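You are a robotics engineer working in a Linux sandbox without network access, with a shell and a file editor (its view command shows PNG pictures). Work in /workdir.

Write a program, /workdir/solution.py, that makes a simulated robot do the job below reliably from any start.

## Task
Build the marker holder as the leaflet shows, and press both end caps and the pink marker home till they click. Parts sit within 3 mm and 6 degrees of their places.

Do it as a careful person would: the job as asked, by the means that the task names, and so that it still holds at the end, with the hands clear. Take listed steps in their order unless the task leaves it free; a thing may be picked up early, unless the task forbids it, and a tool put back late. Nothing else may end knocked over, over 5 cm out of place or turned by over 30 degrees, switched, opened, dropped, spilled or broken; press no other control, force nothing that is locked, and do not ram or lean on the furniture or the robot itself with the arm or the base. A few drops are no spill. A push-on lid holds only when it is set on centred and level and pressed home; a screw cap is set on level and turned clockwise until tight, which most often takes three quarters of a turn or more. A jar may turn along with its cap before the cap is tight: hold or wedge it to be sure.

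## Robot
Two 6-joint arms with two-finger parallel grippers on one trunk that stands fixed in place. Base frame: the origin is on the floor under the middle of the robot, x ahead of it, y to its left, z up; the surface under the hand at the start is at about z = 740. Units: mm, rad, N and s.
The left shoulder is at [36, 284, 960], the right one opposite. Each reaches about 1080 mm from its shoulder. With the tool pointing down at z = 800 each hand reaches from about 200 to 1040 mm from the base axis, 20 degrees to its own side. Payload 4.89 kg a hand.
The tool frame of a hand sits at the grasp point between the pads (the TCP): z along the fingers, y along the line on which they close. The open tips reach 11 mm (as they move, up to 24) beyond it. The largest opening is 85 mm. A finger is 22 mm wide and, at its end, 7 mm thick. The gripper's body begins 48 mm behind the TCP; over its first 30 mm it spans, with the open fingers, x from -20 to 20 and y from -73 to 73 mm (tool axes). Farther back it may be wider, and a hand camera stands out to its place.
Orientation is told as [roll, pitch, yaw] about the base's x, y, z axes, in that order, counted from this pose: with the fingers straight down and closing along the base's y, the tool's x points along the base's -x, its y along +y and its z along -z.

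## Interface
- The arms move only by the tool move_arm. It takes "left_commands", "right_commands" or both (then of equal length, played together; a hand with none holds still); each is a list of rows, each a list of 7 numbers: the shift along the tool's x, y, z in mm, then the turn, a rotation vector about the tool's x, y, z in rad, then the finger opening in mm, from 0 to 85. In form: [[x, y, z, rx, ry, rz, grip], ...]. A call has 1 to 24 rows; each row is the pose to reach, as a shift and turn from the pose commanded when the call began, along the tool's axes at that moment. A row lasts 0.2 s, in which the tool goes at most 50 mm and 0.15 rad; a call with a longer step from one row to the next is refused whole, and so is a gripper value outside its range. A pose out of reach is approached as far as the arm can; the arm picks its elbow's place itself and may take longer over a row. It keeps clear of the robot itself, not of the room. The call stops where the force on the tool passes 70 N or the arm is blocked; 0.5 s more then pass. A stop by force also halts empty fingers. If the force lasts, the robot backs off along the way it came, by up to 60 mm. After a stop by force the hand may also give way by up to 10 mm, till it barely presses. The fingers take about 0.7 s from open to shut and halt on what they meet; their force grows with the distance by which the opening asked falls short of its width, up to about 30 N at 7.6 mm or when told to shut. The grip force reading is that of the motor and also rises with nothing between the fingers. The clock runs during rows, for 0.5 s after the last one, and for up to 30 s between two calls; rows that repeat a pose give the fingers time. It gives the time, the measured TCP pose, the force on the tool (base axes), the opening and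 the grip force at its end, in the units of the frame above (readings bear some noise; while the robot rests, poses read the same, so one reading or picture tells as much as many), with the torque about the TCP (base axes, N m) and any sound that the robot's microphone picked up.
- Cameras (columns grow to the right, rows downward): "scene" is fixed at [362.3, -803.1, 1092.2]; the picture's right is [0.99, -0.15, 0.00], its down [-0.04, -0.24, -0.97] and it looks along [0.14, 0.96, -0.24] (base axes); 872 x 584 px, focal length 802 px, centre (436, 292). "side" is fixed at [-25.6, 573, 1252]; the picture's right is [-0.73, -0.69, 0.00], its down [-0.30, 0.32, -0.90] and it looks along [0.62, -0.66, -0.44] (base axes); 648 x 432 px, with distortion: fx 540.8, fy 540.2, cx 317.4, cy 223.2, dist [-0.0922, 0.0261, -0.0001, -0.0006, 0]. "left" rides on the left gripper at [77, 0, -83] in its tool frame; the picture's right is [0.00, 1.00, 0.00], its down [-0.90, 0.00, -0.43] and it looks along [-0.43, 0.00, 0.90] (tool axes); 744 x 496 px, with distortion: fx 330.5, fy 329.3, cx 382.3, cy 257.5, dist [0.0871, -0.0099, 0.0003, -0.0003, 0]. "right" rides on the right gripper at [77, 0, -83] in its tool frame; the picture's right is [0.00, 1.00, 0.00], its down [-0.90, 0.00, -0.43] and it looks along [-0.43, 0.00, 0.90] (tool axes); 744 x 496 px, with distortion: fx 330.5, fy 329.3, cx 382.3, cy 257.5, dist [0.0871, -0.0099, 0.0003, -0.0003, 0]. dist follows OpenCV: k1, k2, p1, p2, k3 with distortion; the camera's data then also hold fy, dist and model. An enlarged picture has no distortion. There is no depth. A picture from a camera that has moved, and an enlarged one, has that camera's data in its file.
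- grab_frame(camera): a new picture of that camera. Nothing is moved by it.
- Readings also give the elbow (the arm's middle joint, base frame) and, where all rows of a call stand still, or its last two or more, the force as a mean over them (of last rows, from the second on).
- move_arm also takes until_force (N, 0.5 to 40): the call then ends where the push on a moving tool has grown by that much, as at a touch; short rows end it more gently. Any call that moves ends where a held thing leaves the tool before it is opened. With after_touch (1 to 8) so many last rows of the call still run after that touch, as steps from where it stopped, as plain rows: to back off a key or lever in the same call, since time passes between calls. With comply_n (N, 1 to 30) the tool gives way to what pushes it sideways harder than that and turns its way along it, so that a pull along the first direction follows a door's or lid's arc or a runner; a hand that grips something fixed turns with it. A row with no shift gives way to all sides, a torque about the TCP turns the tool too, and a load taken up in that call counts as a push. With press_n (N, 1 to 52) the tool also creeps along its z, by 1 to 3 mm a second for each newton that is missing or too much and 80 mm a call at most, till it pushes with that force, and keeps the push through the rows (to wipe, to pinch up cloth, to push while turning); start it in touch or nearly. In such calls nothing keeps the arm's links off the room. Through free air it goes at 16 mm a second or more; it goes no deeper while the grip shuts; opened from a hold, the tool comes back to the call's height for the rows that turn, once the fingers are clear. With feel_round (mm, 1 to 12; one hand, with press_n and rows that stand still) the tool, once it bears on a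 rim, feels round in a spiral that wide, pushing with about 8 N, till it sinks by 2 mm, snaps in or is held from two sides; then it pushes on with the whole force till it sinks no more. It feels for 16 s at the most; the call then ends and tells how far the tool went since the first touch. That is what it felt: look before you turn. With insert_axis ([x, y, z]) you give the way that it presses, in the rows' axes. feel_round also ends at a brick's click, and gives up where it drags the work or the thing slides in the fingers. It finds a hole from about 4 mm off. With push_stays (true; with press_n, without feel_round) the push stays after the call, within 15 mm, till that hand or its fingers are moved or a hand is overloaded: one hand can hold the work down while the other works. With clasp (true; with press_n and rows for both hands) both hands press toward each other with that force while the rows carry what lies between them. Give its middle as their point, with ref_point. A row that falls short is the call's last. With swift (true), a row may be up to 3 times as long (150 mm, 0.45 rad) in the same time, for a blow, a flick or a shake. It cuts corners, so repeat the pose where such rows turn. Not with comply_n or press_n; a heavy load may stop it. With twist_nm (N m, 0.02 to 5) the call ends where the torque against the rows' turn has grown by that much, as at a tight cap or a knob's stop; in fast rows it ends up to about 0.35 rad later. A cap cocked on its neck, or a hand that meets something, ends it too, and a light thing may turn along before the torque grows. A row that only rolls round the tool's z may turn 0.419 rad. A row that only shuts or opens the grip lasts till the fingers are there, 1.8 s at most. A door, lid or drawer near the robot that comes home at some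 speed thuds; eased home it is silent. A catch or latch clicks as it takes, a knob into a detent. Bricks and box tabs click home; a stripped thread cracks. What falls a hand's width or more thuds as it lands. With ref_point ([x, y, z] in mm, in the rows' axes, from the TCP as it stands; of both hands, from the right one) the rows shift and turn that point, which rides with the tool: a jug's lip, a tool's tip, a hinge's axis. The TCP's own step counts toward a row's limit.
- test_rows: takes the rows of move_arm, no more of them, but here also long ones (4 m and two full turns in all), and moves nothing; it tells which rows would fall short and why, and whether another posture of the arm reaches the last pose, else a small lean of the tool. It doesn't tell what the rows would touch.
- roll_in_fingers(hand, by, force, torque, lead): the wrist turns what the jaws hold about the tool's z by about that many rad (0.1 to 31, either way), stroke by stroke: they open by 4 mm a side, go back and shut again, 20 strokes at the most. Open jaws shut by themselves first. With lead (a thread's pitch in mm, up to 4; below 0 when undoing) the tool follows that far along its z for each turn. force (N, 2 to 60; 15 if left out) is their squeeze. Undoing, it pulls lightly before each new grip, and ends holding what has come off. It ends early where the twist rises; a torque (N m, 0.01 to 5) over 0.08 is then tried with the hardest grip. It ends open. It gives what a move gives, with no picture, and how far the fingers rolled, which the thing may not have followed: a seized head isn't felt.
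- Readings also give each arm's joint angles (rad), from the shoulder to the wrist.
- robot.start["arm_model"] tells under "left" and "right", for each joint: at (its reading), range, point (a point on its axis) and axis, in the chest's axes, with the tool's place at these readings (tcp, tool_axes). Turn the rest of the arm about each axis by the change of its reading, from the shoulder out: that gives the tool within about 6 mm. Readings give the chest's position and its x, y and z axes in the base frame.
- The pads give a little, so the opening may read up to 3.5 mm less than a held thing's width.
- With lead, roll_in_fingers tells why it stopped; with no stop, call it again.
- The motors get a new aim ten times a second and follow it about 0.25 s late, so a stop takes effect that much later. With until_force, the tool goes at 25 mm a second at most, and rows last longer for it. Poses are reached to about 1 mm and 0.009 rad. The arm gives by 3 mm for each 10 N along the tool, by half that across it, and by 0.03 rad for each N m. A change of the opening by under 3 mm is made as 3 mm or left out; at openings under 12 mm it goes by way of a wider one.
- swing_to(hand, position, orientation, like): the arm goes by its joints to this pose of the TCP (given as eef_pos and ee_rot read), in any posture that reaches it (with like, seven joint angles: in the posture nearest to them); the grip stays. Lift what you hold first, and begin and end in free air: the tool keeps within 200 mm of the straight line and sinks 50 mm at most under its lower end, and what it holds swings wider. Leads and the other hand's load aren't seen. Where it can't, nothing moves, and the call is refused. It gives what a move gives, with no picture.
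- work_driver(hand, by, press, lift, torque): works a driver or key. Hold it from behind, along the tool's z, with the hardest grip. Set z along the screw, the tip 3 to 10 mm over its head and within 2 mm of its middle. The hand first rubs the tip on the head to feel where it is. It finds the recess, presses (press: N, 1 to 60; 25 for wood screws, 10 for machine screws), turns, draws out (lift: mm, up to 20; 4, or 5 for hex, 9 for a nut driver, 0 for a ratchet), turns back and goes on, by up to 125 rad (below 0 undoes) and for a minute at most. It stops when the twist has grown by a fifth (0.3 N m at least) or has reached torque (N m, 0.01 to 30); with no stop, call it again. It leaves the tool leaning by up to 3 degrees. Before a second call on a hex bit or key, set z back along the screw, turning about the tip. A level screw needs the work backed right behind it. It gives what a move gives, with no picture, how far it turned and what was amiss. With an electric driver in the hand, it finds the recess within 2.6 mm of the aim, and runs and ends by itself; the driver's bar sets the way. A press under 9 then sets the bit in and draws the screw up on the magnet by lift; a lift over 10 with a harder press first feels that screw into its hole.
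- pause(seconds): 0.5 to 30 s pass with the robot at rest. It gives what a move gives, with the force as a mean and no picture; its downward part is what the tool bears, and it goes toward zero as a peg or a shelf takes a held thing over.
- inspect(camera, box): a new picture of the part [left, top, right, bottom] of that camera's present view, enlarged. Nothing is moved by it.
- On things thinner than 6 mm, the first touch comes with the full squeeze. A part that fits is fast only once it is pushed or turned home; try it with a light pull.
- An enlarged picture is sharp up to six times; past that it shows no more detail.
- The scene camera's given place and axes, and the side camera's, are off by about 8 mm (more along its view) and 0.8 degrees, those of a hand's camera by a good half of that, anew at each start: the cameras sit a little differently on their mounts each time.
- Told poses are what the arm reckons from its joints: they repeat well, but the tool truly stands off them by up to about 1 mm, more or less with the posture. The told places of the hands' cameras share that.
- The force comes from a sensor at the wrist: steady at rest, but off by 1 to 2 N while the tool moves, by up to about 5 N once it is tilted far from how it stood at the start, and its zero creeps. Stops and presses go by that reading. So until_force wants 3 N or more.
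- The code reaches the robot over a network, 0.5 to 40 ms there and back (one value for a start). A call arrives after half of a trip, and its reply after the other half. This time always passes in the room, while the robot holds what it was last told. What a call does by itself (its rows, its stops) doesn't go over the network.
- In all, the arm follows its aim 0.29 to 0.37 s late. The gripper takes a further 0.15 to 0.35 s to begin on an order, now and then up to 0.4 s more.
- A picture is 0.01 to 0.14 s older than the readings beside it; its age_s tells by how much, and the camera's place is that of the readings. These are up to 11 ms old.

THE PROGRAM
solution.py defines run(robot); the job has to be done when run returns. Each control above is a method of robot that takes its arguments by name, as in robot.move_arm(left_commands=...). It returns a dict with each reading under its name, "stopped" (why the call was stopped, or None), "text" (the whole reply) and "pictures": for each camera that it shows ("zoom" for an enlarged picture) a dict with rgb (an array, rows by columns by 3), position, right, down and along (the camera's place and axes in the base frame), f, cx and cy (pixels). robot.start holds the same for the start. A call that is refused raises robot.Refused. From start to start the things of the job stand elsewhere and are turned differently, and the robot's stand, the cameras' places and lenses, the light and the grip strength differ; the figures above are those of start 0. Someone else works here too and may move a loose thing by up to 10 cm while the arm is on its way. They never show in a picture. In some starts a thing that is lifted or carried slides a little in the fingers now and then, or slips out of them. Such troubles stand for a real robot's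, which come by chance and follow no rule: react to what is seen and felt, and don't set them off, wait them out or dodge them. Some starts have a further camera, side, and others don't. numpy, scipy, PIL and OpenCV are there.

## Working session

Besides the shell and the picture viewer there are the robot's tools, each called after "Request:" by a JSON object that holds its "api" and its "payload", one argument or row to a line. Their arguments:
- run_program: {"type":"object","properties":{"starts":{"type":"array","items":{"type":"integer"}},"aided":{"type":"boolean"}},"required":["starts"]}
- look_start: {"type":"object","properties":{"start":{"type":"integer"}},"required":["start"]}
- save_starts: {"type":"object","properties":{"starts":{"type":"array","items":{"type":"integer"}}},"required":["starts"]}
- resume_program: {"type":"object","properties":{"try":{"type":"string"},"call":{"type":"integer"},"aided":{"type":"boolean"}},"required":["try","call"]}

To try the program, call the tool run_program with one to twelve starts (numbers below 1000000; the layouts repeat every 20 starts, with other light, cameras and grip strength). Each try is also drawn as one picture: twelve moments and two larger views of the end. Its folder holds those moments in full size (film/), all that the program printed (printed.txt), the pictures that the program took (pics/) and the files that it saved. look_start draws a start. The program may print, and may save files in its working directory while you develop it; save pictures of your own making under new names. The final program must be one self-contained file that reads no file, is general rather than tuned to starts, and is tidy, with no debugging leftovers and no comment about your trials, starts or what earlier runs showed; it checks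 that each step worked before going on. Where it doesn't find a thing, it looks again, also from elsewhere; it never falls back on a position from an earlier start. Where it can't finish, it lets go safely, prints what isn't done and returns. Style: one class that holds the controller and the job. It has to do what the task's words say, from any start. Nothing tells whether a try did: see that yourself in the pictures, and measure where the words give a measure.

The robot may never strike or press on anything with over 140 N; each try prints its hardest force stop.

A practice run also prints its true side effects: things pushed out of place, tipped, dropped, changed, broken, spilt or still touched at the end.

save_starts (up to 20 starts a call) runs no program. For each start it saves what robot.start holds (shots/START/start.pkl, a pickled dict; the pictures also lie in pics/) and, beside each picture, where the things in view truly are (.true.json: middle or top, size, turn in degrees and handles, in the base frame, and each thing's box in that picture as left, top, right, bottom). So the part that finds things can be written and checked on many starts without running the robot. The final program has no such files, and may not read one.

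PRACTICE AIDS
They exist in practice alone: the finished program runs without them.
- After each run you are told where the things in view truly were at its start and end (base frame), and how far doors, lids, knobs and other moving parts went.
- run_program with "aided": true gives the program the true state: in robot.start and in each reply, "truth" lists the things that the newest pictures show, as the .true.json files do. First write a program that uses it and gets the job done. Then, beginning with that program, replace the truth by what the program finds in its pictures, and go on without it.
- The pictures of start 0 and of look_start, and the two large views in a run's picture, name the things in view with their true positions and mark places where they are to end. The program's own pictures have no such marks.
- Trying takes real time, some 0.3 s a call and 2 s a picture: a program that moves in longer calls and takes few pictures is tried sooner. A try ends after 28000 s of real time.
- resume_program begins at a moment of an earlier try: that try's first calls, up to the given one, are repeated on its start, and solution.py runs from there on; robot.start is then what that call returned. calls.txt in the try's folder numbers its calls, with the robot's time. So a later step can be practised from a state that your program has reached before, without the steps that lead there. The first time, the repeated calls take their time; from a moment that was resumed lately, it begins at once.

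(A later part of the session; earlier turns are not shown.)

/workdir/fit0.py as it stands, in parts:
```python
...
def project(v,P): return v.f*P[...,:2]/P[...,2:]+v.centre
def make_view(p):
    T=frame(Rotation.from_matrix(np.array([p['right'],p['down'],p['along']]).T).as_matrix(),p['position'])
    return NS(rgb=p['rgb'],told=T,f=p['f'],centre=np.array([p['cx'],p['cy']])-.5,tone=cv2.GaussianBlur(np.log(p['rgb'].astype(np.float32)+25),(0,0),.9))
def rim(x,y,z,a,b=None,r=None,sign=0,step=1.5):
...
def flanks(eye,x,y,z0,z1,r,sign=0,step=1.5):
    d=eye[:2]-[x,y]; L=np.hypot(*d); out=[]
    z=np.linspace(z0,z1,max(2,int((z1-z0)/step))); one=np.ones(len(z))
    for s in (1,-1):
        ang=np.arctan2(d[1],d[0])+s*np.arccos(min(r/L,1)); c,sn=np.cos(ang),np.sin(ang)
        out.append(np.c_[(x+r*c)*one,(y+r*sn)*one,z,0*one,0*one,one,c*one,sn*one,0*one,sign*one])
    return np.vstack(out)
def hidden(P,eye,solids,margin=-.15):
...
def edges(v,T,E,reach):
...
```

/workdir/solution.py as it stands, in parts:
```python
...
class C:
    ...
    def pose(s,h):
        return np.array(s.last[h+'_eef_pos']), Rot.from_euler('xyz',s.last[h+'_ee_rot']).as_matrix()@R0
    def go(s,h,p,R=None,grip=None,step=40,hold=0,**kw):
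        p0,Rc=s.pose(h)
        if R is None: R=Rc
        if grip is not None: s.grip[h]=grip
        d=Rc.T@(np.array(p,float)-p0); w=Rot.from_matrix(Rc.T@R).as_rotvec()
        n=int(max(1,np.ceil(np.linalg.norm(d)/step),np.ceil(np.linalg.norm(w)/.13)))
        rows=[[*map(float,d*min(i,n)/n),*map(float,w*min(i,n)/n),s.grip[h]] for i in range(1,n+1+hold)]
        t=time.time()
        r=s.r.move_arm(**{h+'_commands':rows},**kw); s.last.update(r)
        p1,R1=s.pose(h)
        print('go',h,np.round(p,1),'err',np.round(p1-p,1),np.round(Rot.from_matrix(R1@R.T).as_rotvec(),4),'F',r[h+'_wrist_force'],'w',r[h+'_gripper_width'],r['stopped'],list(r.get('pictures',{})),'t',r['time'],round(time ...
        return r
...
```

View /workdir/my/m1.png

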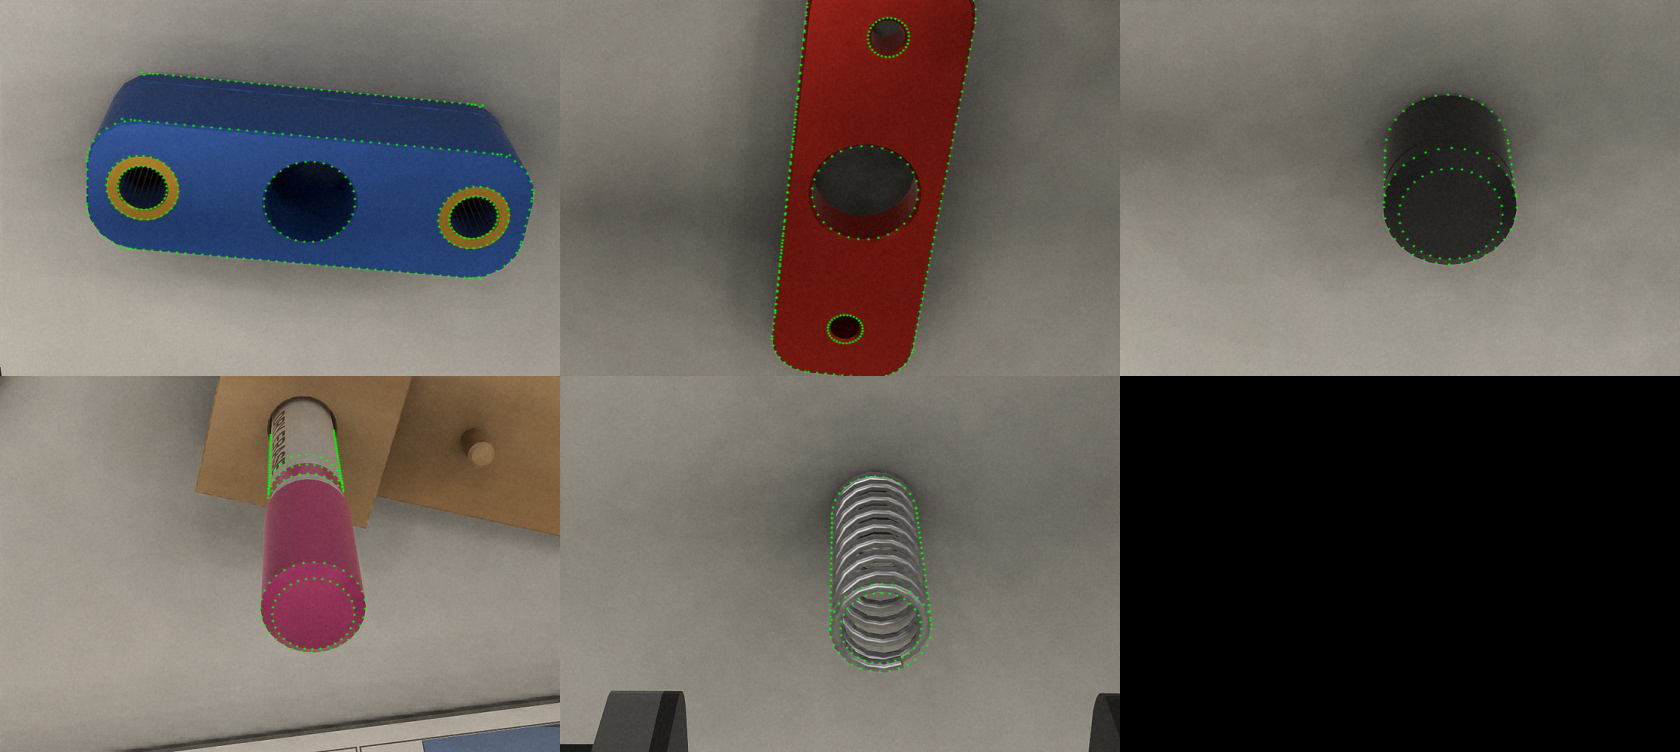

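```bash
cd /workdir
cat > core1.py <<'E'
import numpy as np, cv2, pickle
from types import SimpleNamespace as NS
from scipy.spatial.transform import Rotation
inv=np.linalg.inv
DOWN=np.diag([-1.,1,-1])
def turn(v): return Rotation.from_rotvec(v).as_matrix()
def rotvec(R): return Rotation.from_matrix(R).as_rotvec()
def frame(R=None,p=(0,0,0)):
    T=np.eye(4); T[:3,3]=p
    if R is not None: T[:3,:3]=R
    return T
def shift(x=0,y=0,z=0): return frame(None,(x,y,z))
def nudge(x): return frame(turn(x[3:6]),x[:3])
def apply(T,P): return np.asarray(P)@T[:3,:3].T+T[:3,3]
def upright(p,yaw=0): return frame(turn([0,0,yaw]),p)
def pointing(p,yaw=0,lean=0): return frame(turn([0,0,yaw])@DOWN@turn([0,-lean,0]),p)
def heading(T): return np.arctan2(-T[0,1],T[1,1])
MOUNT=frame(Rotation.from_matrix([[0,-.9026,-.4305],[1,0,0],[0,-.4305,.9026]]).as_matrix(),(77,0,-82.7))
E
sed -n '/^def project/,/^def fit/p' fit0.py | sed '$d' >> core1.py
cat >> core1.py <<'E'
def disc(x,y,z0,z1,r): return (x,y,z0,z1,r,r,r)
def holder_shape(eye):
    E=[rim(0,0,12.6,53.95,sign=1,step=3),rim(0,0,.8,53.95,sign=1,step=3),rim(0,0,23,31.4,sign=-1,step=3),rim(0,0,33.8,41.9,13.6,7.5,sign=-1,step=3)]
    E+=[rim(x,y,24.3,4,sign=1) for x in(12.5,-12.5) for y in(21.65,-21.65)]
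    S=[disc(0,0,0,12.6,53.95),disc(0,0,13,23,31.4),(0,0,24,33.8,41.9,13.6,7.5)]
    for x in(30,-30):
        E+=[flanks(eye,x,0,36,109,4,step=3),flanks(eye,x,0,114,130,2.5),rim(x,0,132,1.6),rim(x,0,131.2,2.5),rim(x,0,111.15,4)]
        S+=[disc(x,0,34,111.15,4),disc(x,0,111,131.2,2.5)]
    return np.vstack(E),S
def carriage_shape(eye):
    E=[rim(0,0,z,39.9,13,9,step=2) for z in(.4,23.7)]+[rim(x,0,24,r) for x in(30,-30) for r in(6.42,4.35)]+[rim(0,0,23.9,8.22)]
    return np.vstack(E),[(0,0,0,23.7,39.9,13,9)]
def bridge_shape(eye):
    E=[rim(0,0,z,42,14,8,step=2) for z in(.6,9.4)]+[rim(x,0,10,3.4) for x in(30,-30)]+[rim(0,0,9.6,9.62)]
    return np.vstack(E),[(0,0,0,9.4,42,14,8)]
def cap_shape(eye):
    return np.vstack([rim(0,0,13.6,6.96,step=1),rim(0,0,15,5.38,step=1),rim(0,0,.5,6.96,step=1),flanks(eye,0,0,1,13,6.96)]),[disc(0,0,0,13.6,6.96)]
def spring_shape(eye):
    return np.vstack([rim(0,0,34.6,6.15,step=1),rim(0,0,34.6,4.9,step=1),rim(0,0,1.2,6.15,step=1),flanks(eye,0,0,1,35,6.15)]),[disc(0,0,0,34.6,6.15)]
def marker_shape(eye):
    E=[rim(0,0,116,8.78),rim(0,0,118,6.85),rim(0,0,77.3,8.78),rim(0,0,70.7,8.17),rim(0,0,65,8.17),rim(0,0,1,8.17),flanks(eye,0,0,78,115,8.78),flanks(eye,0,0,4,70,8.17,step=3)]
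    return np.vstack(E),[disc(0,0,77.3,116,8.78),disc(0,0,0,77.3,8.17)]
PARTS=dict(holder=NS(shape=holder_shape,half=54,height=132),
 spring=NS(shape=spring_shape,half=7,height=36,width=12.4,hold=45),
 carriage=NS(shape=carriage_shape,half=41,height=24,width=26,hold=30),
 bridge=NS(shape=bridge_shape,half=43,height=10,width=28,hold=25),
 cap=NS(shape=cap_shape,half=8,height=15,width=14,hold=27),
 marker=NS(shape=marker_shape,half=10,height=118,width=17.6,hold=112))
def fingers(w):
    return [(0,s*(w/2+3.7),-24,15,11.3,3.9,1) for s in(1,-1)]+[(0,s*(w/2+22),-2,50,18,19,1) for s in (1,-1)]
def fit(views,shape,place,x0,sigma,reaches,start=None):
    x0=np.array(x0,float); x=x0.copy() if start is None else np.array(start,float); sigma=np.array(sigma,float)
    for reach in reaches:
        obs=[]
        for i,v in enumerate(views):
            T=place(x,i); eye=inv(T)[:3,3]; E,solids=shape(eye); H=frame(DOWN)@v.mount
            E=E[~hidden(E[:,:3],eye,solids)]; E=E[~hidden(apply(H@T,E[:,:3]),H[:3,3],fingers(v.opening))]
            u,n,k,c,ok=edges(v,T,E,reach); obs.append((E[ok,:3],u[ok],n[ok],k[ok],np.clip((c[ok]-.025)/.1,0,1)))
        def res(x): return np.concatenate([((project(v,apply(place(x,i),o[0]))-o[1])*o[2]).sum(1)/o[3] for i,(v,o) in enumerate(zip(views,obs))])
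        w0=np.concatenate([o[4] for o in obs]); r=res(x)
        J=np.array([(res(x+np.eye(len(x))[j]*sigma[j]*1e-3)-r)*1e3 for j in range(len(x))]).T
        dx=np.zeros(len(x))
        for it in range(6):
            w=w0/(1+((r+J@dx)/max(reach/4,.12))**2)/.5**2
            dx=-np.linalg.solve((J.T*w)@J+np.eye(len(x)),(J.T*w)@r+(x-x0)/sigma)
        x=x+dx*sigma; r=r+J@dx
    return x,((np.abs(r)<.3)*w0).sum()/max(len(r),1)
np.set_printoptions(precision=2,suppress=True,linewidth=160)
class Job:
    def __init__(s,robot):
        s.robot=robot; s.state=dict(robot.start); H=('left','right')
        s.opening={h:85. if s.state[h+'_gripper_width']>80 else s.state[h+'_gripper_width'] for h in H}; s.bias={h:np.zeros(3) for h in H}; s.lens={h:np.eye(4) for h in H}; s.log=[]; s.table=740
    def tool(s,h): return frame(Rotation.from_euler('xyz',s.state[h+'_ee_rot']).as_matrix()@DOWN,s.state[h+'_eef_pos']+s.bias[h])
    def move(s,h,*goals,opening=None,step=40,rest=0,show=False,**kw):
        if opening is not None: s.opening[h]=opening
        a=s.tool(h); path=[]
        for b in goals:
            d=b[:3,3]-a[:3,3]; w=rotvec(a[:3,:3].T@b[:3,:3]); n=int(max(1,np.ceil(np.linalg.norm(d)/step-.2),np.ceil(np.linalg.norm(w)/.12)))
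            path+=[frame(a[:3,:3]@turn(w*i/n),a[:3,3]+d*i/n) for i in range(1,n+1)]; a=b
        path+=[a]*rest; a=s.tool(h)
        for i in range(0,len(path),24):
            rows=[[*map(float,D[:3,3]),*map(float,rotvec(D[:3,:3])),float(s.opening[h])] for D in (inv(a)@T for T in path[i:i+24])]
            r=s.robot.move_arm(**{h+'_commands':rows},**kw); s.state.update(r); a=path[min(i+23,len(path)-1)]
            extra=[l for l in r['text'].split('\n') if not l.startswith(('left','right','time','chest'))]
            if show or r['stopped'] or extra: print('  t',r['time'],s.tool(h)[:3,3],'F',r[h+'_wrist_force'],'w',r[h+'_gripper_width'],r['stopped'],extra)
            if r['stopped']: break
        return r
    def grip(s,h,w): return s.move(h,s.tool(h),opening=w,rest=2)
    def look(s,h,P,name=''):
        cam=s.tool(h)@MOUNT@s.lens[h]; q=apply(inv(cam),P); n=q[:,:2]/q[:,2:]; r2=(n*n).sum(1)[:,None]
        c=s.robot_lens(h); u=n*(1+c['dist'][0]*r2+c['dist'][1]*r2*r2)*c['f']+[c['cx'],c['cy']]
        lo,hi=u.min(0),u.max(0); k=np.clip(max((hi[0]-lo[0])/3,(hi[1]-lo[1])/2),42,248); half=np.array([1.5*k,k]); m=np.clip((lo+hi)/2,half,[744,496]-half)
        p=s.robot.inspect(camera=h,box=[int(a) for a in (*(m-half),*(m+half))])['pictures']['zoom']
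        v=make_view(p); v.tool=v.told@inv(MOUNT); v.mount=MOUNT@s.lens[h]; v.opening=s.state[h+'_gripper_width']
        s.bias[h]=v.tool[:3,3]-s.state[h+'_eef_pos']; s.log.append((name,h,v.mount,v.opening,p)); return v
    def robot_lens(s,h): return dict(f=330.5,cx=382.3,cy=257.5,dist=[.087,-.01])
    def view_of(s,h,kind,T,margin=6):
        P=apply(T,PARTS[kind].shape(np.array([1.,0,400]))[0][::3,:3])
        return s.look(h,np.vstack([P+margin*np.array(d) for d in([1,1,0],[1,-1,0],[-1,1,0],[-1,-1,0])]),kind)
    def calibrate(s,h,T):
        V=[]
        for yaw,lean,dx,dz in[(0,0,10,200),(-1.1,0,45,200),(0,-.3,100,250),(1.1,0,45,200),(0,.3,-20,215)]:
            s.move(h,pointing(T[:3,3]+[dx*np.cos(yaw),dx*np.sin(yaw),dz],yaw,lean),rest=1); V.append(s.view_of(h,'holder',T,10))
        def place(x,i): return inv(shift(*x[10+3*i:13+3*i])@V[i].told@nudge(x[4:10]))@upright(x[:3],x[3])
        x,q=fit(V,holder_shape,place,np.r_[T[:3,3],heading(T),np.zeros(6+3*len(V))],np.r_[5,5,1,.05,4,4,4,.008,.008,.008,np.full(3*len(V),.15)],[8,8,5,3,2,1,.6,.5])
        print('cal',h,x[:4],x[4:7],x[7:10]*1000,round(q,2)); s.lens[h]=nudge(x[4:10]); s.table=x[2]; return upright(x[:3],x[3])
    def measure(s,h,kind,T):
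        v=s.view_of(h,kind,T); C=inv(v.tool@v.mount)
        x,q=fit([v],PARTS[kind].shape,lambda x,i:C@upright(x[:3],x[3]),[*T[:3,3],heading(T)],[3,3,.3,.05 if PARTS[kind].half>20 else 1e-4],[3,2,1,.6,.5])
        print('measure',kind,x,round(q,2)); return upright(x[:3],x[3])
    def in_hand(s,h,kind,G):
        v=s.view_of(h,kind,s.tool(h)@G); C=inv(v.mount)
        x,q=fit([v],PARTS[kind].shape,lambda x,i:C@nudge(x)@G,np.zeros(6),[1,.3,.5,.003,.02,.003],[3,2,1,.6,.5])
        print('in hand',kind,x[:3],x[3:]*1000,round(q,2)); return nudge(x)@G,v
    def pick(s,h,kind,T,yaw):
        P=PARTS[kind]; G=pointing(T[:3,3]+[0,0,P.hold],yaw)
        s.move(h,pointing([*s.tool(h)[:2,3],1010],heading(s.tool(h))),pointing([*T[:2,3],1010],yaw),opening=P.width+22)
        s.move(h,shift(z=50)@G,rest=1); T=s.measure(h,kind,T)
        if P.half>20: yaw=heading(T)+np.pi*np.round((yaw-heading(T))/np.pi)
        else: T=upright(T[:3,3],yaw)
        G=pointing(T[:3,3]+[0,0,P.hold],yaw)
        s.move(h,shift(z=25)@G,G,step=8); s.settle(h,G[:3,3]); s.grip(h,0); print('width',s.state[h+'_gripper_width'],s.state[h+'_grasp_force'],s.state[h+'_wrist_force'])
        G=inv(s.tool(h))@T; G[1,3]=0
        s.move(h,shift(z=30)@s.tool(h),step=10); G,_=s.in_hand(h,kind,G); return G
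    def settle(s,h,p):
        for i in range(6):
            T=s.tool(h); e=p-T[:3,3]; d=np.where(np.abs(e)>1.4,e,np.where(np.abs(e)>.6,.5*np.sign(e),0))
            if not d.any(): break
            s.move(h,shift(*d)@T,rest=1)
        print('settle',i,s.tool(h)[:3,3]-p)
    def over(s,h,kind,G,H,x,z,yaw,off=(0,0)):
        def goal(H):
            R=upright([0,0,0],heading(H)+np.pi*np.round((yaw-heading(H))/np.pi))[:3,:3]@DOWN
            return frame(R,apply(H,[x,0,z])-R@G[:3,3])
        T=goal(H); top=max(1010,T[2,3]+20)
        s.move(h,frame(s.tool(h)[:3,:3],[*s.tool(h)[:2,3],top]),frame(T[:3,:3],[*T[:2,3],top]))
        s.move(h,shift(z=max(20,152-z))@T@shift(x=-45),rest=1)
        H=s.measure(h,'holder',H); G,v=s.in_hand(h,kind,G)
        T=frame(v.tool[:3,:3],apply(H,[x,0,z])-v.tool[:3,:3]@G[:3,3]+[*off,0])
        R=s.tool(h)[:3,:3]
        s.move(h,frame(R,T[:3,3]+[0,0,max(20,152-z)]),frame(R,T[:3,3]),step=15,rest=1); s.settle(h,T[:3,3])
        return H,G
    def sink(s,h,G,depth,force=6,step=1):
        r=s.move(h,shift(z=-depth)@s.tool(h),step=step,until_force=force,show=True)
        print('   foot at',(s.tool(h)@G)[:3,3]-[0,0,s.table]); return r
    def dump(s): pickle.dump(s.log,open('log.pkl','wb'))
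E
cat > exp.py <<'E'
def run(robot):
    s=Job(robot); h='left'
    try:
        s.move('right',pointing([450,-480,1080]))
        U=lambda x,y,z=740,a=0: upright([x,y,z],np.radians(a))
        s.move(h,pointing([550,-17,1020]))
        H=s.calibrate(h,U(550,-17,740,113)); Y=heading(H)-np.pi; z=s.table
        for T,x in[(U(454,73,z),30),(U(390,106,z),-30)]:
            G=s.pick(h,'spring',T,0); H,G=s.over(h,'spring',G,H,x,134,Y)
            s.sink(h,G,12); s.sink(h,G,24); s.sink(h,G,24,step=2);s.sink(h,G,28,step=2); s.grip(h,24); s.view_of(h,'holder',H)
        G=s.pick(h,'carriage',U(488,246,z,-96),1.47); H,G=s.over(h,'carriage',G,H,0,134,Y)
        s.sink(h,G,12); s.sink(h,G,24); s.sink(h,G,24);s.sink(h,G,12,3); s.grip(h,40); s.view_of(h,'holder',H)
        G=s.pick(h,'bridge',U(603,-180,z,-6),0); H,G=s.over(h,'bridge',G,H,0,134,Y)
        s.sink(h,G,10); s.sink(h,G,16); s.grip(h,42); s.view_of(h,'holder',H)
        for T,x in[(U(370,62,z),30),(U(569,-120,z),-30)]:
            G=s.pick(h,'cap',T,-.3); H,G=s.over(h,'cap',G,H,x,134,Y)
            for k in range(10):
                s.sink(h,G,2,20)
                if s.state[h+'_wrist_force'][2]>30: break
            s.grip(h,28); s.view_of(h,'holder',H)
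        G=s.pick(h,'marker',U(590,113,z+9),0); H,G=s.over(h,'marker',G,H,0,125,Y)
        s.sink(h,G,24)
        for k in range(20):
            s.sink(h,G,3,20)
            if s.state[h+'_wrist_force'][2]>35: break
        s.grip(h,32); s.move(h,shift(z=80)@s.tool(h))
        s.move(h,pointing([550,-17,1050])); s.view_of(h,'holder',H)
    finally: s.dump()
E
cat core1.py exp.py > solution.py
```

```text
(no output)
```

Request:
{"api": "run_program", "payload": {
  "starts": [0]
}}

```text
start 0: the program ran to its end; ended at 265 s after 170 calls; force stops 0; side effects: none; picture: runs/008_start0/film.png
truly, at the start (base frame, mm): holder base middle [550.0, -17.0, 806.0], turned 113.0 degrees; coil spring middle [454.0, 73.0, 758.0], turned 29.0 degrees; coil spring middle [390.0, 106.0, 758.0], turned 61.0 degrees; blue carriage middle [488.0, 246.0, 752.0], turned -96.0 degrees; red bridge middle [603.0, -180.0, 745.0], turned -6.0 degrees; end cap middle [370.0, 62.0, 747.0], turned -16.0 degrees; end cap middle [569.0, -120.0, 747.0], turned 96.0 degrees; pink marker middle [590.0, 113.0, 808.0], turned -103.0 degrees; sensor amplifier middle [598.0, -335.0, 748.0], turned -10.0 degrees; peg board middle [601.0, 161.0, 757.0], turned -103.0 degrees; brown mailer left lid wing middle [593.0, -436.0, 741.0], turned to 0.0 degrees (shut 90.0, open 0.0); brown mailer left back ear middle [517.0, -432.0, 741.0], turned to 0.0 degrees (shut 90.0, open 0.0); mailer leaflet middle [847.0, -530.0, 873.0], turned -90.0 degrees; brown mailer tuck flap middle [664.0, -530.0, 741.0], turned to -0.0 degrees (shut 90.0, open 0.0); brown mailer left inner wall middle [444.0, -358.0, 741.0], turned to -0.0 degrees (shut 90.0, open 0.0); brown mailer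 lid middle [593.0, -530.0, 741.0], turned to -0.0 degrees (shut 90.0, open 0.0)
truly, at the end (base frame, mm): holder base middle [551.0, -17.0, 806.0], turned 113.0 degrees; coil spring middle [539.0, 11.0, 792.0], turned -24.0 degrees; coil spring middle [563.0, -44.0, 792.0], turned 7.0 degrees; blue carriage middle [551.0, -17.0, 822.0], turned 113.0 degrees; red bridge middle [551.0, -17.0, 857.0], turned -68.0 degrees; end cap middle [539.0, 11.0, 870.0], turned -66.0 degrees; end cap middle [562.0, -44.0, 870.0], turned 43.0 degrees; pink marker middle [551.0, -17.0, 874.0], turned -170.0 degrees; peg board middle [601.0, 161.0, 757.0], turned -103.0 degrees; brown mailer middle [444.0, -530.0, 741.0], turned -90.0 degrees; brown mailer left outer wall middle [444.0, -420.0, 741.0], turned to -0.0 degrees (shut 90.0, open 0.0); brown mailer left back ear middle [517.0, -432.0, 741.0], turned to 0.0 degrees (shut 90.0, open 0.0); brown mailer back wall middle [519.0, -530.0, 741.0], turned to -0.0 degrees (shut 90.0, open 0.0); brown mailer left wall top middle [444.0, -389.0, 741.0], turned to -0.0 degrees (shut 90.0, open 0.0); brown mailer left front ear middle [371.0, -432.0, 741.0], turned to -0.0 degrees (shut 90.0, open 0.0); brown mailer front wall middle [370.0, -530.0, 741.0], turned to 0.0 degrees (shut 90.0, open 0.0)
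truly, parts that move: brown mailer left lid wing turns from 90 (shut) to 0 (open) degrees: 0 at the start, 0 to 0 on the way, 0 at the end; brown mailer left back ear turns from 90 (shut) to 0 (open) degrees: 0 at the start, 0 to 0 on the way, 0 at the end; brown mailer tuck flap turns from 90 (shut) to 0 (open) degrees: -0 at the start, -0 to -0 on the way, -0 at the end; brown mailer left inner wall turns from 90 (shut) to 0 (open) degrees: -0 at the start, -0 to -0 on the way, -0 at the end; brown mailer lid turns from 90 (shut) to 0 (open) degrees: -0 at the start, -0 to -0 on the way, -0 at the end; brown mailer left outer wall turns from 90 (shut) to 0 (open) degrees: -0 at the start, -0 to -0 on the way, -0 at the end; brown mailer back wall turns from 90 (shut) to 0 (open) degrees: -0 at the start, -0 to -0 on the way, -0 at the end; brown mailer left wall top turns from 90 (shut) to 0 (open) degrees: -0 at the start, -0 to -0 on the way, -0 at the end
  foot at [561.08 -44.55 121.81]
measure marker [588.89 113.31 748.21   0.  ] 0.69
settle 0 [ 0.17 -0.08 -0.11]
width 17.3 29.3 [-0.2, -0.3, 0.5]
in hand marker [-0.09 -0.13  0.08] [-0.93 -1.18 -0.  ] 0.69
measure holder [549.26 -16.77 739.26   1.97] 0.38
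in hand marker [-0.16 -0.24  0.15] [-1.99  0.79 -0.01] 0.65
settle 0 [ 0.6  -0.2   0.27]
  t 233.9 [549.13 -16.9  952.16] F [0.0, -0.4, -0.2] w 17.3 None []
   foot at [549.83 -16.63 100.86]
  t 235.2 [549.03 -16.8  949.16] F [-0.1, -0.3, 0.2] w 17.3 None []
   foot at [549.73 -16.53  97.86]
  t 236.4 [549.03 -16.9  945.96] F [-0.4, -0.1, 0.1] w 17.3 None []
   foot at [549.73 -16.63  94.66]
  t 237.7 [548.83 -17.   943.16] F [-0.4, -0.5, 0.4] w 17.3 None []
   foot at [549.53 -16.73  91.86]
  t 238.9 [548.83 -16.9  940.36] F [-0.1, -0.3, 0.3] w 17.3 None []
   foot at [549.53 -16.63  89.06]
  t 240.2 [549.23 -17.2  937.06] F [-0.4, -0.8, 0.5] w 17.3 None []
   foot at [549.93 -16.93  85.76]
  t 241.4 [548.93 -16.9  934.26] F [-0.3, 0.0, 0.2] w 17.3 None []
   foot at [549.63 -16.63  82.96]
  t 242.7 [549.03 -16.9  931.16] F [-0.1, -0.7, 0.3] w 17.3 None []
   foot at [549.73 -16.63  79.86]
  t 243.9 [549.03 -16.9  927.86] F [-0.1, -0.5, 0.2] w 17.3 None []
   foot at [549.73 -16.63  76.56]
  t 245.2 [549.13 -17.1  927.16] F [-0.9, -0.2, 4.5] w 17.3 None []
   foot at [549.83 -16.83  75.86]
  t 246.4 [549.43 -17.4  927.06] F [-1.3, 0.3, 11.0] w 17.3 None []
   foot at [550.04 -16.92  75.76]
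  t 247.7 [549.63 -17.5  925.96] F [-2.6, 0.9, 15.6] w 17.3 None ['heard: snap']
   foot at [550.21 -17.52  74.66]
  t 248.9 [549.53 -17.6  925.96] F [-3.3, 1.6, 21.7] w 17.3 None []
   foot at [550.27 -17.43  74.66]
  t 250.2 [549.83 -17.3  925.86] F [-3.6, 0.9, 28.0] w 17.3 None []
   foot at [550.66 -17.34  74.56]
  t 251.4 [549.63 -17.6  921.46] F [-1.5, -0.3, 24.7] w 17.3 None []
   foot at [550.94 -17.93  70.16]
  t 252.7 [549.73 -17.6  921.46] F [-2.4, 0.0, 30.1] w 17.3 None []
   foot at [550.94 -17.97  70.16]
  t 253.9 [549.73 -17.9  917.26] F [-2.7, 0.2, 27.6] w 17.3 None []
   foot at [550.73 -18.35  65.96]
  t 255.2 [549.93 -17.8  916.16] F [-3.9, 1.3, 32.4] w 17.3 None []
   foot at [550.93 -18.25  64.86]
  t 256.4 [549.83 -18.1  913.86] F [-3.7, 1.4, 32.8] w 17.3 None []
   foot at [550.92 -18.76  62.56]
  t 257.7 [550.23 -18.4  910.76] F [-3.7, 1.1, 32.4] w 17.3 None []
   foot at [551.32 -19.06  59.46]
  t 258.9 [550.13 -18.4  907.16] F [-3.1, 0.7, 31.3] w 17.3 None []
   foot at [551.22 -19.06  55.86]
```

```bash
cd /workdir; cat runs/008*/printed.txt | cut -c1-260 | head -120
```

```text
cal left [549.47 -16.84 739.28   1.97] [-5.48  0.53  2.33] [ 2.95  3.63 -4.84] 0.9
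measure spring [453.32  72.68 739.27  -0.  ] 0.65
settle 0 [-0.44  0.18  0.06]
width 12.4 29.4 [0.0, -0.1, 0.3]
in hand spring [0.2  0.04 0.17] [ 0.03 -5.07 -0.  ] 0.91
measure holder [549.42 -16.88 739.32   1.97] 0.83
in hand spring [-0.24  0.13 -0.02] [ -0.2  -10.78  -0.01] 0.83
settle 0 [-0.19 -0.03  0.32]
  t 38.2 [537.78  11.84 906.54] F [0.3, 0.0, 0.3] w 12.4 None []
   foot at [538.36  10.69 122.17]
  t 43.7 [537.78  11.34 882.74] F [0.2, 0.2, 0.2] w 12.4 None []
   foot at [538.36  10.19  98.37]
  t 46.7 [537.78  11.44 859.24] F [-0.1, -0.1, 0.5] w 12.4 None []
   foot at [538.36  10.29  74.87]
  t 50.2 [537.68  11.44 831.54] F [0.1, -3.0, 1.5] w 12.4 None []
   foot at [538.28  10.25  47.17]
measure spring [389.3  106.39 739.27   0.  ] 0.72
settle 0 [ 0.27 -0.53  0.22]
width 12.8 29.9 [0.1, -0.1, 0.3]
in hand spring [0.34 0.02 0.26] [  0.17 -20.     0.  ] 0.77
measure holder [549.3  -16.76 739.22   1.97] 0.88
in hand spring [ 0.38 -0.03  0.23] [-0.04 -5.77 -0.  ] 0.75
settle 0 [0.56 0.3  0.24]
  t 72.3 [561.76 -43.78 906.56] F [-0.1, 0.1, 0.1] w 12.8 None []
   foot at [561.97 -44.08 121.58]
  t 77.8 [561.56 -44.18 882.66] F [0.2, -0.4, 0.0] w 12.8 None []
   foot at [561.77 -44.48  97.68]
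  t 80.8 [561.26 -44.38 858.66] F [0.1, -0.2, 0.1] w 12.8 None []
   foot at [561.47 -44.68  73.68]
  t 84.3 [561.76 -44.58 830.66] F [-0.1, -0.1, 0.3] w 12.8 None []
   foot at [561.97 -44.88  45.68]
measure carriage [487.46 246.18 739.34  -1.67] 1.0
settle 0 [ 0.41  0.28 -0.41]
width 25.9 30.0 [-0.4, -0.3, 0.5]
in hand carriage [ 0.14 -0.18  0.21] [-0.02 -3.31  1.09] 0.94
measure holder [549.41 -16.74 739.41   1.97] 0.69
in hand carriage [-0.05 -0.    0.07] [-0.03  1.14  0.12] 0.92
settle 0 [0.08 0.22 0.58]
  t 113.2 [549.6  -16.54 891.56] F [0.0, -0.1, -0.4] w 25.9 None []
   foot at [549.36 -16.21 122.31]
  t 118.6 [550.   -16.94 867.36] F [0.0, 0.1, -0.1] w 25.9 None []
   foot at [549.76 -16.61  98.11]
  t 124.0 [549.8  -17.04 843.36] F [0.2, -0.5, -0.3] w 25.9 None []
   foot at [549.56 -16.71  74.11]
  t 125.8 [549.8  -17.04 839.46] F [0.0, 0.1, 0.4] w 25.9 stopped in row 6 (left hand): the force on the tool changed by as much as was asked; the commanded pose now lies on the row's line, as far along as the tool got ["stopped in row 6 (left hand): the force
   foot at [549.59 -16.77  70.21]
measure bridge [ 601.59 -180.49  739.19   -0.11] 0.96
settle 1 [-0.5  -0.24 -0.08]
width 28.1 30.1 [-0.2, 0.1, 0.4]
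in hand bridge [ 0.31 -0.16  0.21] [ 0.35 -5.55  2.75] 0.86
measure holder [549.46 -16.72 739.35   1.99] 0.5
in hand bridge [-0.01  0.06 -0.01] [-0.05  0.    3.07] 0.87
settle 0 [-0.23 -0.34  0.13]
  t 148.7 [549.2  -16.73 889.08] F [0.1, -0.2, -0.2] w 28.1 None []
   foot at [549.23 -16.96 124.49]
  t 152.6 [549.2  -17.13 876.78] F [0.2, -0.2, 1.0] w 28.1 stopped in row 16 (left hand): the force on the tool changed by as much as was asked; the commanded pose now lies on the row's line, as far along as the tool got ["stopped in row 16 (left hand): the fo
   foot at [549.23 -17.36 112.19]
measure cap [369.01  62.33 739.3   -0.  ] 0.81
settle 0 [ 0.58 -0.27  0.3 ]
width 13.7 29.8 [-0.1, -0.2, 0.1]
in hand cap [-0.02 -0.17 -0.03] [ 0.32  3.82 -0.01] 0.86
measure holder [549.17 -16.75 739.15   1.97] 0.49
in hand cap [-0.01 -0.   -0.04] [ 0.06  1.81 -0.  ] 0.87
settle 0 [ 0.37  0.23 -0.31]
  t 172.1 [538.31  10.18 897.96] F [0.3, -0.5, 0.4] w 13.7 None []
   foot at [537.73  10.91 131.47]
  t 173.2 [538.41  10.28 896.16] F [0.0, -0.7, 0.4] w 13.7 None []
   foot at [537.83  11.01 129.67]
  t 174.2 [538.31  10.18 894.36] F [0.2, -0.3, 0.4] w 13.7 None []
   foot at [537.73  10.91 127.87]
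  t 175.3 [538.21  10.18 892.36] F [0.0, -0.3, 0.5] w 13.7 None []
   foot at [537.63  10.91 125.87]
  t 176.3 [538.31   9.98 890.56] F [0.1, -0.1, 0.7] w 13.7 None []
   foot at [537.73  10.71 124.07]
  t 177.4 [538.41  10.08 889.66] F [-0.3, -0.3, 3.8] w 13.7 None []
   foot at [537.83  10.81 123.17]
  t 178.4 [538.51   9.98 889.56] F [-0.9, 0.7, 7.1] w 13.7 None []
   foot at [537.93  10.71 123.07]
  t 179.5 [538.01   9.78 888.36] F [-2.6, 1.3, 9.9] w 13.7 None ['heard: snap']
   foot at [537.43  10.51 121.87]
  t 180.5 [538.01   9.78 888.26] F [-2.5, 2.2, 14.0] w 13.7 None []
   foot at [537.5   10.48 121.76]
  t 181.6 [538.01   9.78 888.06] F [-3.1, 2.3, 18.3] w 13.7 None []
   foot at [537.5   10.48 121.56]
measure cap [ 567.45 -120.28  739.29   -0.  ] 0.76
settle 0 [-0.2  -0.23  0.25]
width 13.7 29.6 [-0.2, -0.1, 0.6]
in hand cap [-0.11 -0.08 -0.03] [ 0.41  1.81 -0.  ] 0.88
measure holder [549.45 -16.65 739.21   1.97] 0.44
in hand cap [-0.02 -0.02 -0.01] [ 0.31  1.79 -0.  ] 0.87
settle 0 [-0.17  0.21  0.18]
  t 201.3 [560.95 -44.07 898.4 ] F [0.3, 0.0, 0.6] w 13.7 None []
   foot at [560.94 -44.21 131.91]
  t 202.4 [561.05 -44.17 896.3 ] F [0.2, 0.0, 0.3] w 13.7 None []
   foot at [561.04 -44.31 129.81]
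  t 203.4 [560.85 -44.07 894.6 ] F [0.2, -0.2, 0.4] w 13.7 None []
   foot at [560.84 -44.21 128.11]
  t 204.5 [560.95 -44.07 892.3 ] F [0.0, -0.1, 0.3] w 13.7 None []
   foot at [560.94 -44.21 125.81]
  t 205.5 [560.85 -43.97 890.3 ] F [0.0, 0.0, 0.1] w 13.7 None []
   foot at [560.84 -44.11 123.81]
  t 206.6 [561.05 -43.87 889.6 ] F [-0.4, -0.1, 3.3] w 13.7 None []
   foot at [561.04 -44.01 123.11]
  t 207.6 [561.25 -43.97 889.5 ] F [-0.8, 0.3, 6.6] w 13.7 None []
   foot at [561.28 -44.15 123.01]
  t 208.7 [561.15 -44.27 888.5 ] F [-2.4, 1.2, 9.2] w 13.7 None ['heard: snap']
   foot at [561.16 -44.4  122.01]
  t 209.7 [561.05 -44.37 888.5 ] F [-2.5, 1.3, 13.2] w 13.7 None []
   foot at [561.06 -44.5  122.01]
  t 210.8 [561.05 -44.37 888.3 ] F [-3.7, 2.1, 17.5] w 13.7 None []
   foot at [561.08 -44.55 121.81]
measure marker [588.89 113.31 748.21   0.  ] 0.69
settle 0 [ 0.17 -0.08 -0.11]
width 17.3 29.3 [-0.2, -0.3, 0.5]
in hand marker [-0.09 -0.13  0.08] [-0.93 -1.18 -0.  ] 0.69
measure holder [549.26 -16.77 739.26   1.97] 0.38
in hand marker [-0.16 -0.24  0.15] [-1.99  0.79 -0.01] 0.65
settle 0 [ 0.6  -0.2   0.27]
  t 233.9 [549.13 -16.9  952.16] F [0.0, -0.4, -0.2] w 17.3 None []
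   foot at [549.83 -16.63 100.86]
```

```bash
cd /workdir; grep -m1 -o "stopped in row 6.*" runs/008*/printed.txt | cut -c1-600
```

```text
stopped in row 6 (left hand): the force on the tool changed by as much as was asked; the commanded pose now lies on the row's line, as far along as the tool got ["stopped in row 6 (left hand): the force on the tool changed by as much as was asked; the commanded pose now lies on the row's line, as far along as the tool got"]
```

View /workdir/runs/008_start0/film.png

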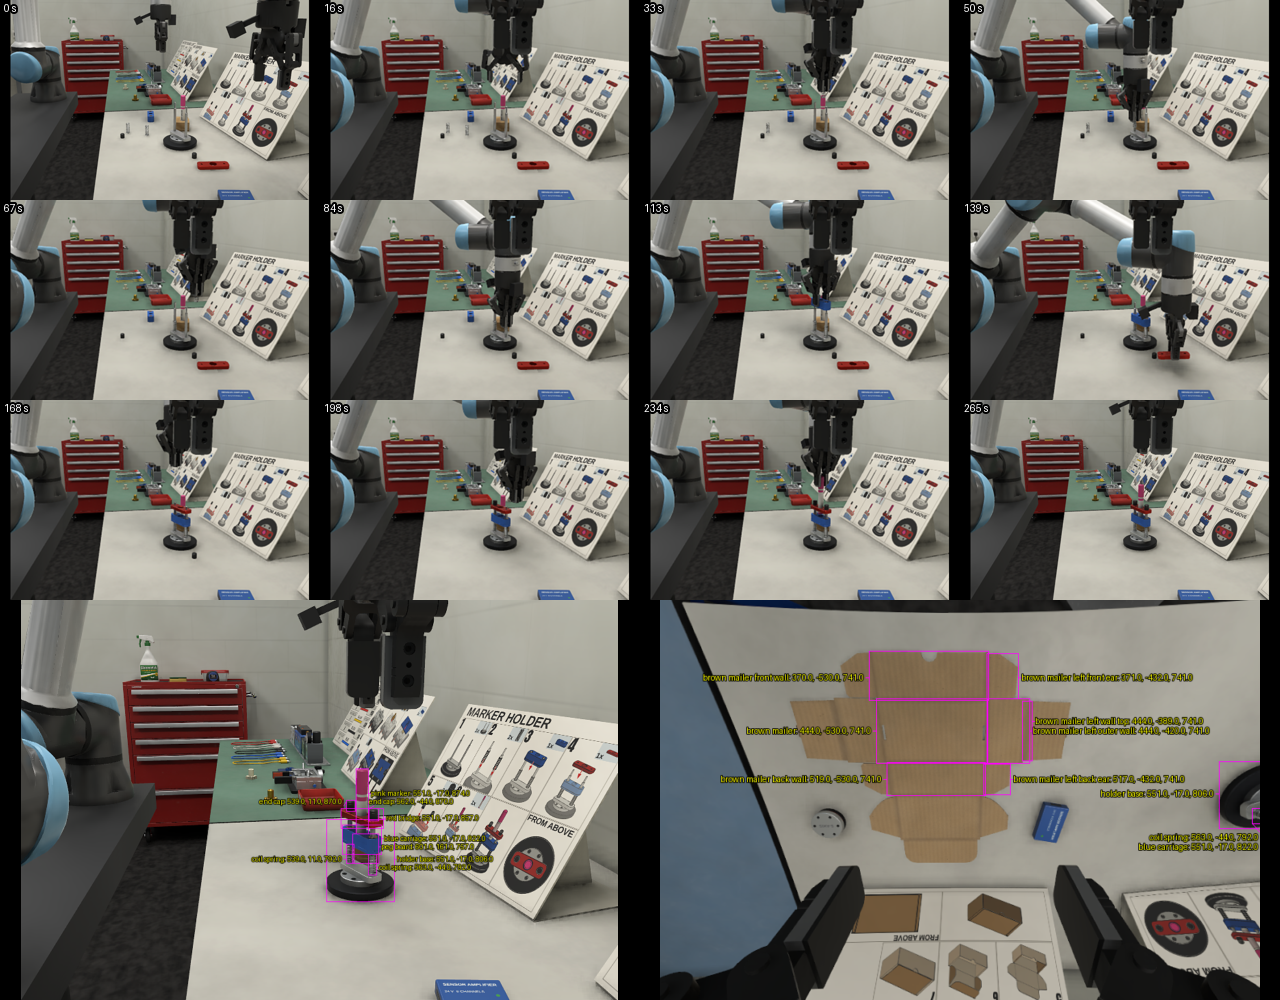

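```bash
cd /workdir; cat > exp.py <<'E'
def run(robot):
    s=Job(robot); h='right'; out=[]
    c=robot.start['pictures']['scene']
    P=c['position']+600*np.array([.1425,.9605,0])/.971; P[2]=960
    a=np.arctan2(.9605,.1425)
    for yaw,w in[(a,36),(a,50),(a-np.pi/2,36)]:
        s.move(h,pointing(P,yaw),opening=w,rest=3)
        p=robot.inspect(camera='scene',box=[136,0,736,400])['pictures']['zoom']; out.append((s.tool(h),p))
    pickle.dump(out,open('hand.pkl','wb'))
    def tr(Ts):
        A=s.tool(h); rows=[[*map(float,D[:3,3]),*map(float,rotvec(D[:3,:3])),30.] for D in(inv(A)@T for T in Ts)]
        r=robot.test_rows(right_commands=rows); print({k:v for k,v in r.items()})
    tr([pointing([935,-99,900]),pointing([935,-99,785])])
    tr([pointing([935,-99,900],0,.2),pointing([935,-99,785],0,.2)])
    for x in (240,200,160): tr([pointing([x,-16,900]),pointing([x,-16,767])])
    tr([pointing([240,-300,900]),pointing([240,-300,767])])
    tr([pointing([500,0,900],1.5),pointing([500,0,900],2.6),pointing([500,0,900],3.1)])
    tr([pointing([500,0,900],-1.5),pointing([500,0,900],-2.6),pointing([500,0,900],-3.1)])
    print(robot.start['pictures']['left'].keys())
E
cat core1.py exp.py > solution.py
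```

```text
(no output)
```

Request:
{"api": "run_program", "payload": {
  "starts": [0]
}}

```text
start 0: the program ran to its end; ended at 9 s after 14 calls; force stops 0; side effects: none; picture: runs/009_start0/film.png
truly, at the start (base frame, mm): holder base middle [550.0, -17.0, 806.0], turned 113.0 degrees; coil spring middle [454.0, 73.0, 758.0], turned 29.0 degrees; coil spring middle [390.0, 106.0, 758.0], turned 61.0 degrees; blue carriage middle [488.0, 246.0, 752.0], turned -96.0 degrees; red bridge middle [603.0, -180.0, 745.0], turned -6.0 degrees; end cap middle [370.0, 62.0, 747.0], turned -16.0 degrees; end cap middle [569.0, -120.0, 747.0], turned 96.0 degrees; pink marker middle [590.0, 113.0, 808.0], turned -103.0 degrees; sensor amplifier middle [598.0, -335.0, 748.0], turned -10.0 degrees; peg board middle [601.0, 161.0, 757.0], turned -103.0 degrees; brown mailer left lid wing middle [593.0, -436.0, 741.0], turned to 0.0 degrees (shut 90.0, open 0.0); brown mailer left back ear middle [517.0, -432.0, 741.0], turned to 0.0 degrees (shut 90.0, open 0.0); mailer leaflet middle [847.0, -530.0, 873.0], turned -90.0 degrees; brown mailer tuck flap middle [664.0, -530.0, 741.0], turned to -0.0 degrees (shut 90.0, open 0.0); brown mailer left inner wall middle [444.0, -358.0, 741.0], turned to -0.0 degrees (shut 90.0, open 0.0); brown mailer lid middle [593.0, -530.0, 741.0], turned to -0.0 degrees (shut 90.0, open 0.0)
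truly, at the end (base frame, mm): holder base middle [550.0, -17.0, 806.0], turned 113.0 degrees; coil spring middle [454.0, 73.0, 758.0], turned 29.0 degrees; coil spring middle [390.0, 106.0, 758.0], turned 61.0 degrees; blue carriage middle [488.0, 246.0, 752.0], turned -96.0 degrees; red bridge middle [603.0, -180.0, 745.0], turned -6.0 degrees; end cap middle [370.0, 62.0, 747.0], turned -16.0 degrees; end cap middle [569.0, -120.0, 747.0], turned 96.0 degrees; pink marker middle [590.0, 113.0, 808.0], turned -103.0 degrees; brown mailer left inner wall middle [444.0, -358.0, 741.0], turned to -0.0 degrees (shut 90.0, open 0.0); brown mailer left wall top middle [444.0, -389.0, 741.0], turned to -0.0 degrees (shut 90.0, open 0.0); sensor amplifier middle [598.0, -335.0, 748.0], turned -10.0 degrees; peg board middle [601.0, 161.0, 757.0], turned -103.0 degrees; brown mailer left outer wall middle [444.0, -420.0, 741.0], turned to -0.0 degrees (shut 90.0, open 0.0); brown mailer left back ear middle [517.0, -432.0, 741.0], turned to 0.0 degrees (shut 90.0, open 0.0); brown mailer left front ear middle [371.0, -432.0, 741.0], turned to -0.0 degrees (shut 90.0, open 0.0); brown mailer left lid wing middle [593.0, -436.0, 741.0], turned to 0.0 degrees (shut 90.0, open 0.0)
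truly, parts that move: brown mailer left lid wing turns from 90 (shut) to 0 (open) degrees: 0 at the start, 0 to 0 on the way, 0 at the end; brown mailer left back ear turns from 90 (shut) to 0 (open) degrees: 0 at the start, 0 to 0 on the way, 0 at the end; brown mailer tuck flap turns from 90 (shut) to 0 (open) degrees: -0 at the start, -0 to -0 on the way, -0 at the end; brown mailer left inner wall turns from 90 (shut) to 0 (open) degrees: -0 at the start, -0 to -0 on the way, -0 at the end; brown mailer lid turns from 90 (shut) to 0 (open) degrees: -0 at the start, -0 to -0 on the way, -0 at the end; brown mailer left wall top turns from 90 (shut) to 0 (open) degrees: -0 at the start, -0 to -0 on the way, -0 at the end; brown mailer left outer wall turns from 90 (shut) to 0 (open) degrees: -0 at the start, -0 to -0 on the way, -0 at the end; brown mailer left front ear turns from 90 (shut) to 0 (open) degrees: -0 at the start, -0 to -0 on the way, -0 at the end
{'stopped': None, 'text': 'right hand would fall short: row 1, 2 (row 1: joint 3 at its end (1 is at the shoulder); short by 25.0 mm and 0.017 rad; no clear posture reaches the last pose from here; it does with the tool turned by [0.367, -0.367, 0.0] rad about the base axes)', 'right hand would fall short': 'row 1, 2 (row 1: joint 3 at its end (1 is at the shoulder); short by 25.0 mm and 0.017 rad; no clear posture reaches the last pose from here; it does with the tool turned by [0.367, -0.367, 0.0] rad about the base axes)', 'pictures': {}}
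{'stopped': None, 'text': 'every row is in reach', 'every row is in reach': '', 'pictures': {}}
{'stopped': None, 'text': 'every row is in reach', 'every row is in reach': '', 'pictures': {}}
{'stopped': None, 'text': 'every row is in reach', 'every row is in reach': '', 'pictures': {}}
{'stopped': None, 'text': "right hand would fall short: row 2 (row 2: the arm would meet the robot's body; short by 57.0 mm and 0.0 rad; no clear posture reaches the last pose from here)", 'right hand would fall short': "row 2 (row 2: the arm would meet the robot's body; short by 57.0 mm and 0.0 rad; no clear posture reaches the last pose from here)", 'pictures': {}}
{'stopped': None, 'text': "right hand would fall short: row 1, 2 (row 1: the arm would meet the robot's body; short by 3.0 mm and 0.0 rad; another posture of the arm reaches the last pose)", 'right hand would fall short': "row 1, 2 (row 1: the arm would meet the robot's body; short by 3.0 mm and 0.0 rad; another posture of the arm reaches the last pose)", 'pictures': {}}
{'stopped': None, 'text': 'right hand would fall short: row 3 (row 3: joint 6 at its end (1 is at the shoulder); short by 2.0 mm and 0.663 rad; another posture of the arm reaches the last pose)', 'right hand would fall short': 'row 3 (row 3: joint 6 at its end (1 is at the shoulder); short by 2.0 mm and 0.663 rad; another posture of the arm reaches the last pose)', 'pictures': {}}
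{'stopped': None, 'text': 'right hand would fall short: row 2, 3 (row 2: joint 6 at its end (1 is at the shoulder); short by 1.0 mm and 0.07 rad; another posture of the arm reaches the last pose)', 'right hand would fall short': 'row 2, 3 (row 2: joint 6 at its end (1 is at the shoulder); short by 1.0 mm and 0.07 rad; another posture of the arm reaches the last pose)', 'pictures': {}}
dict_keys(['position', 'right', 'down', 'along', 'f', 'cx', 'cy', 'fy', 'dist', 'model', 'age_s', 'rgb'])
```

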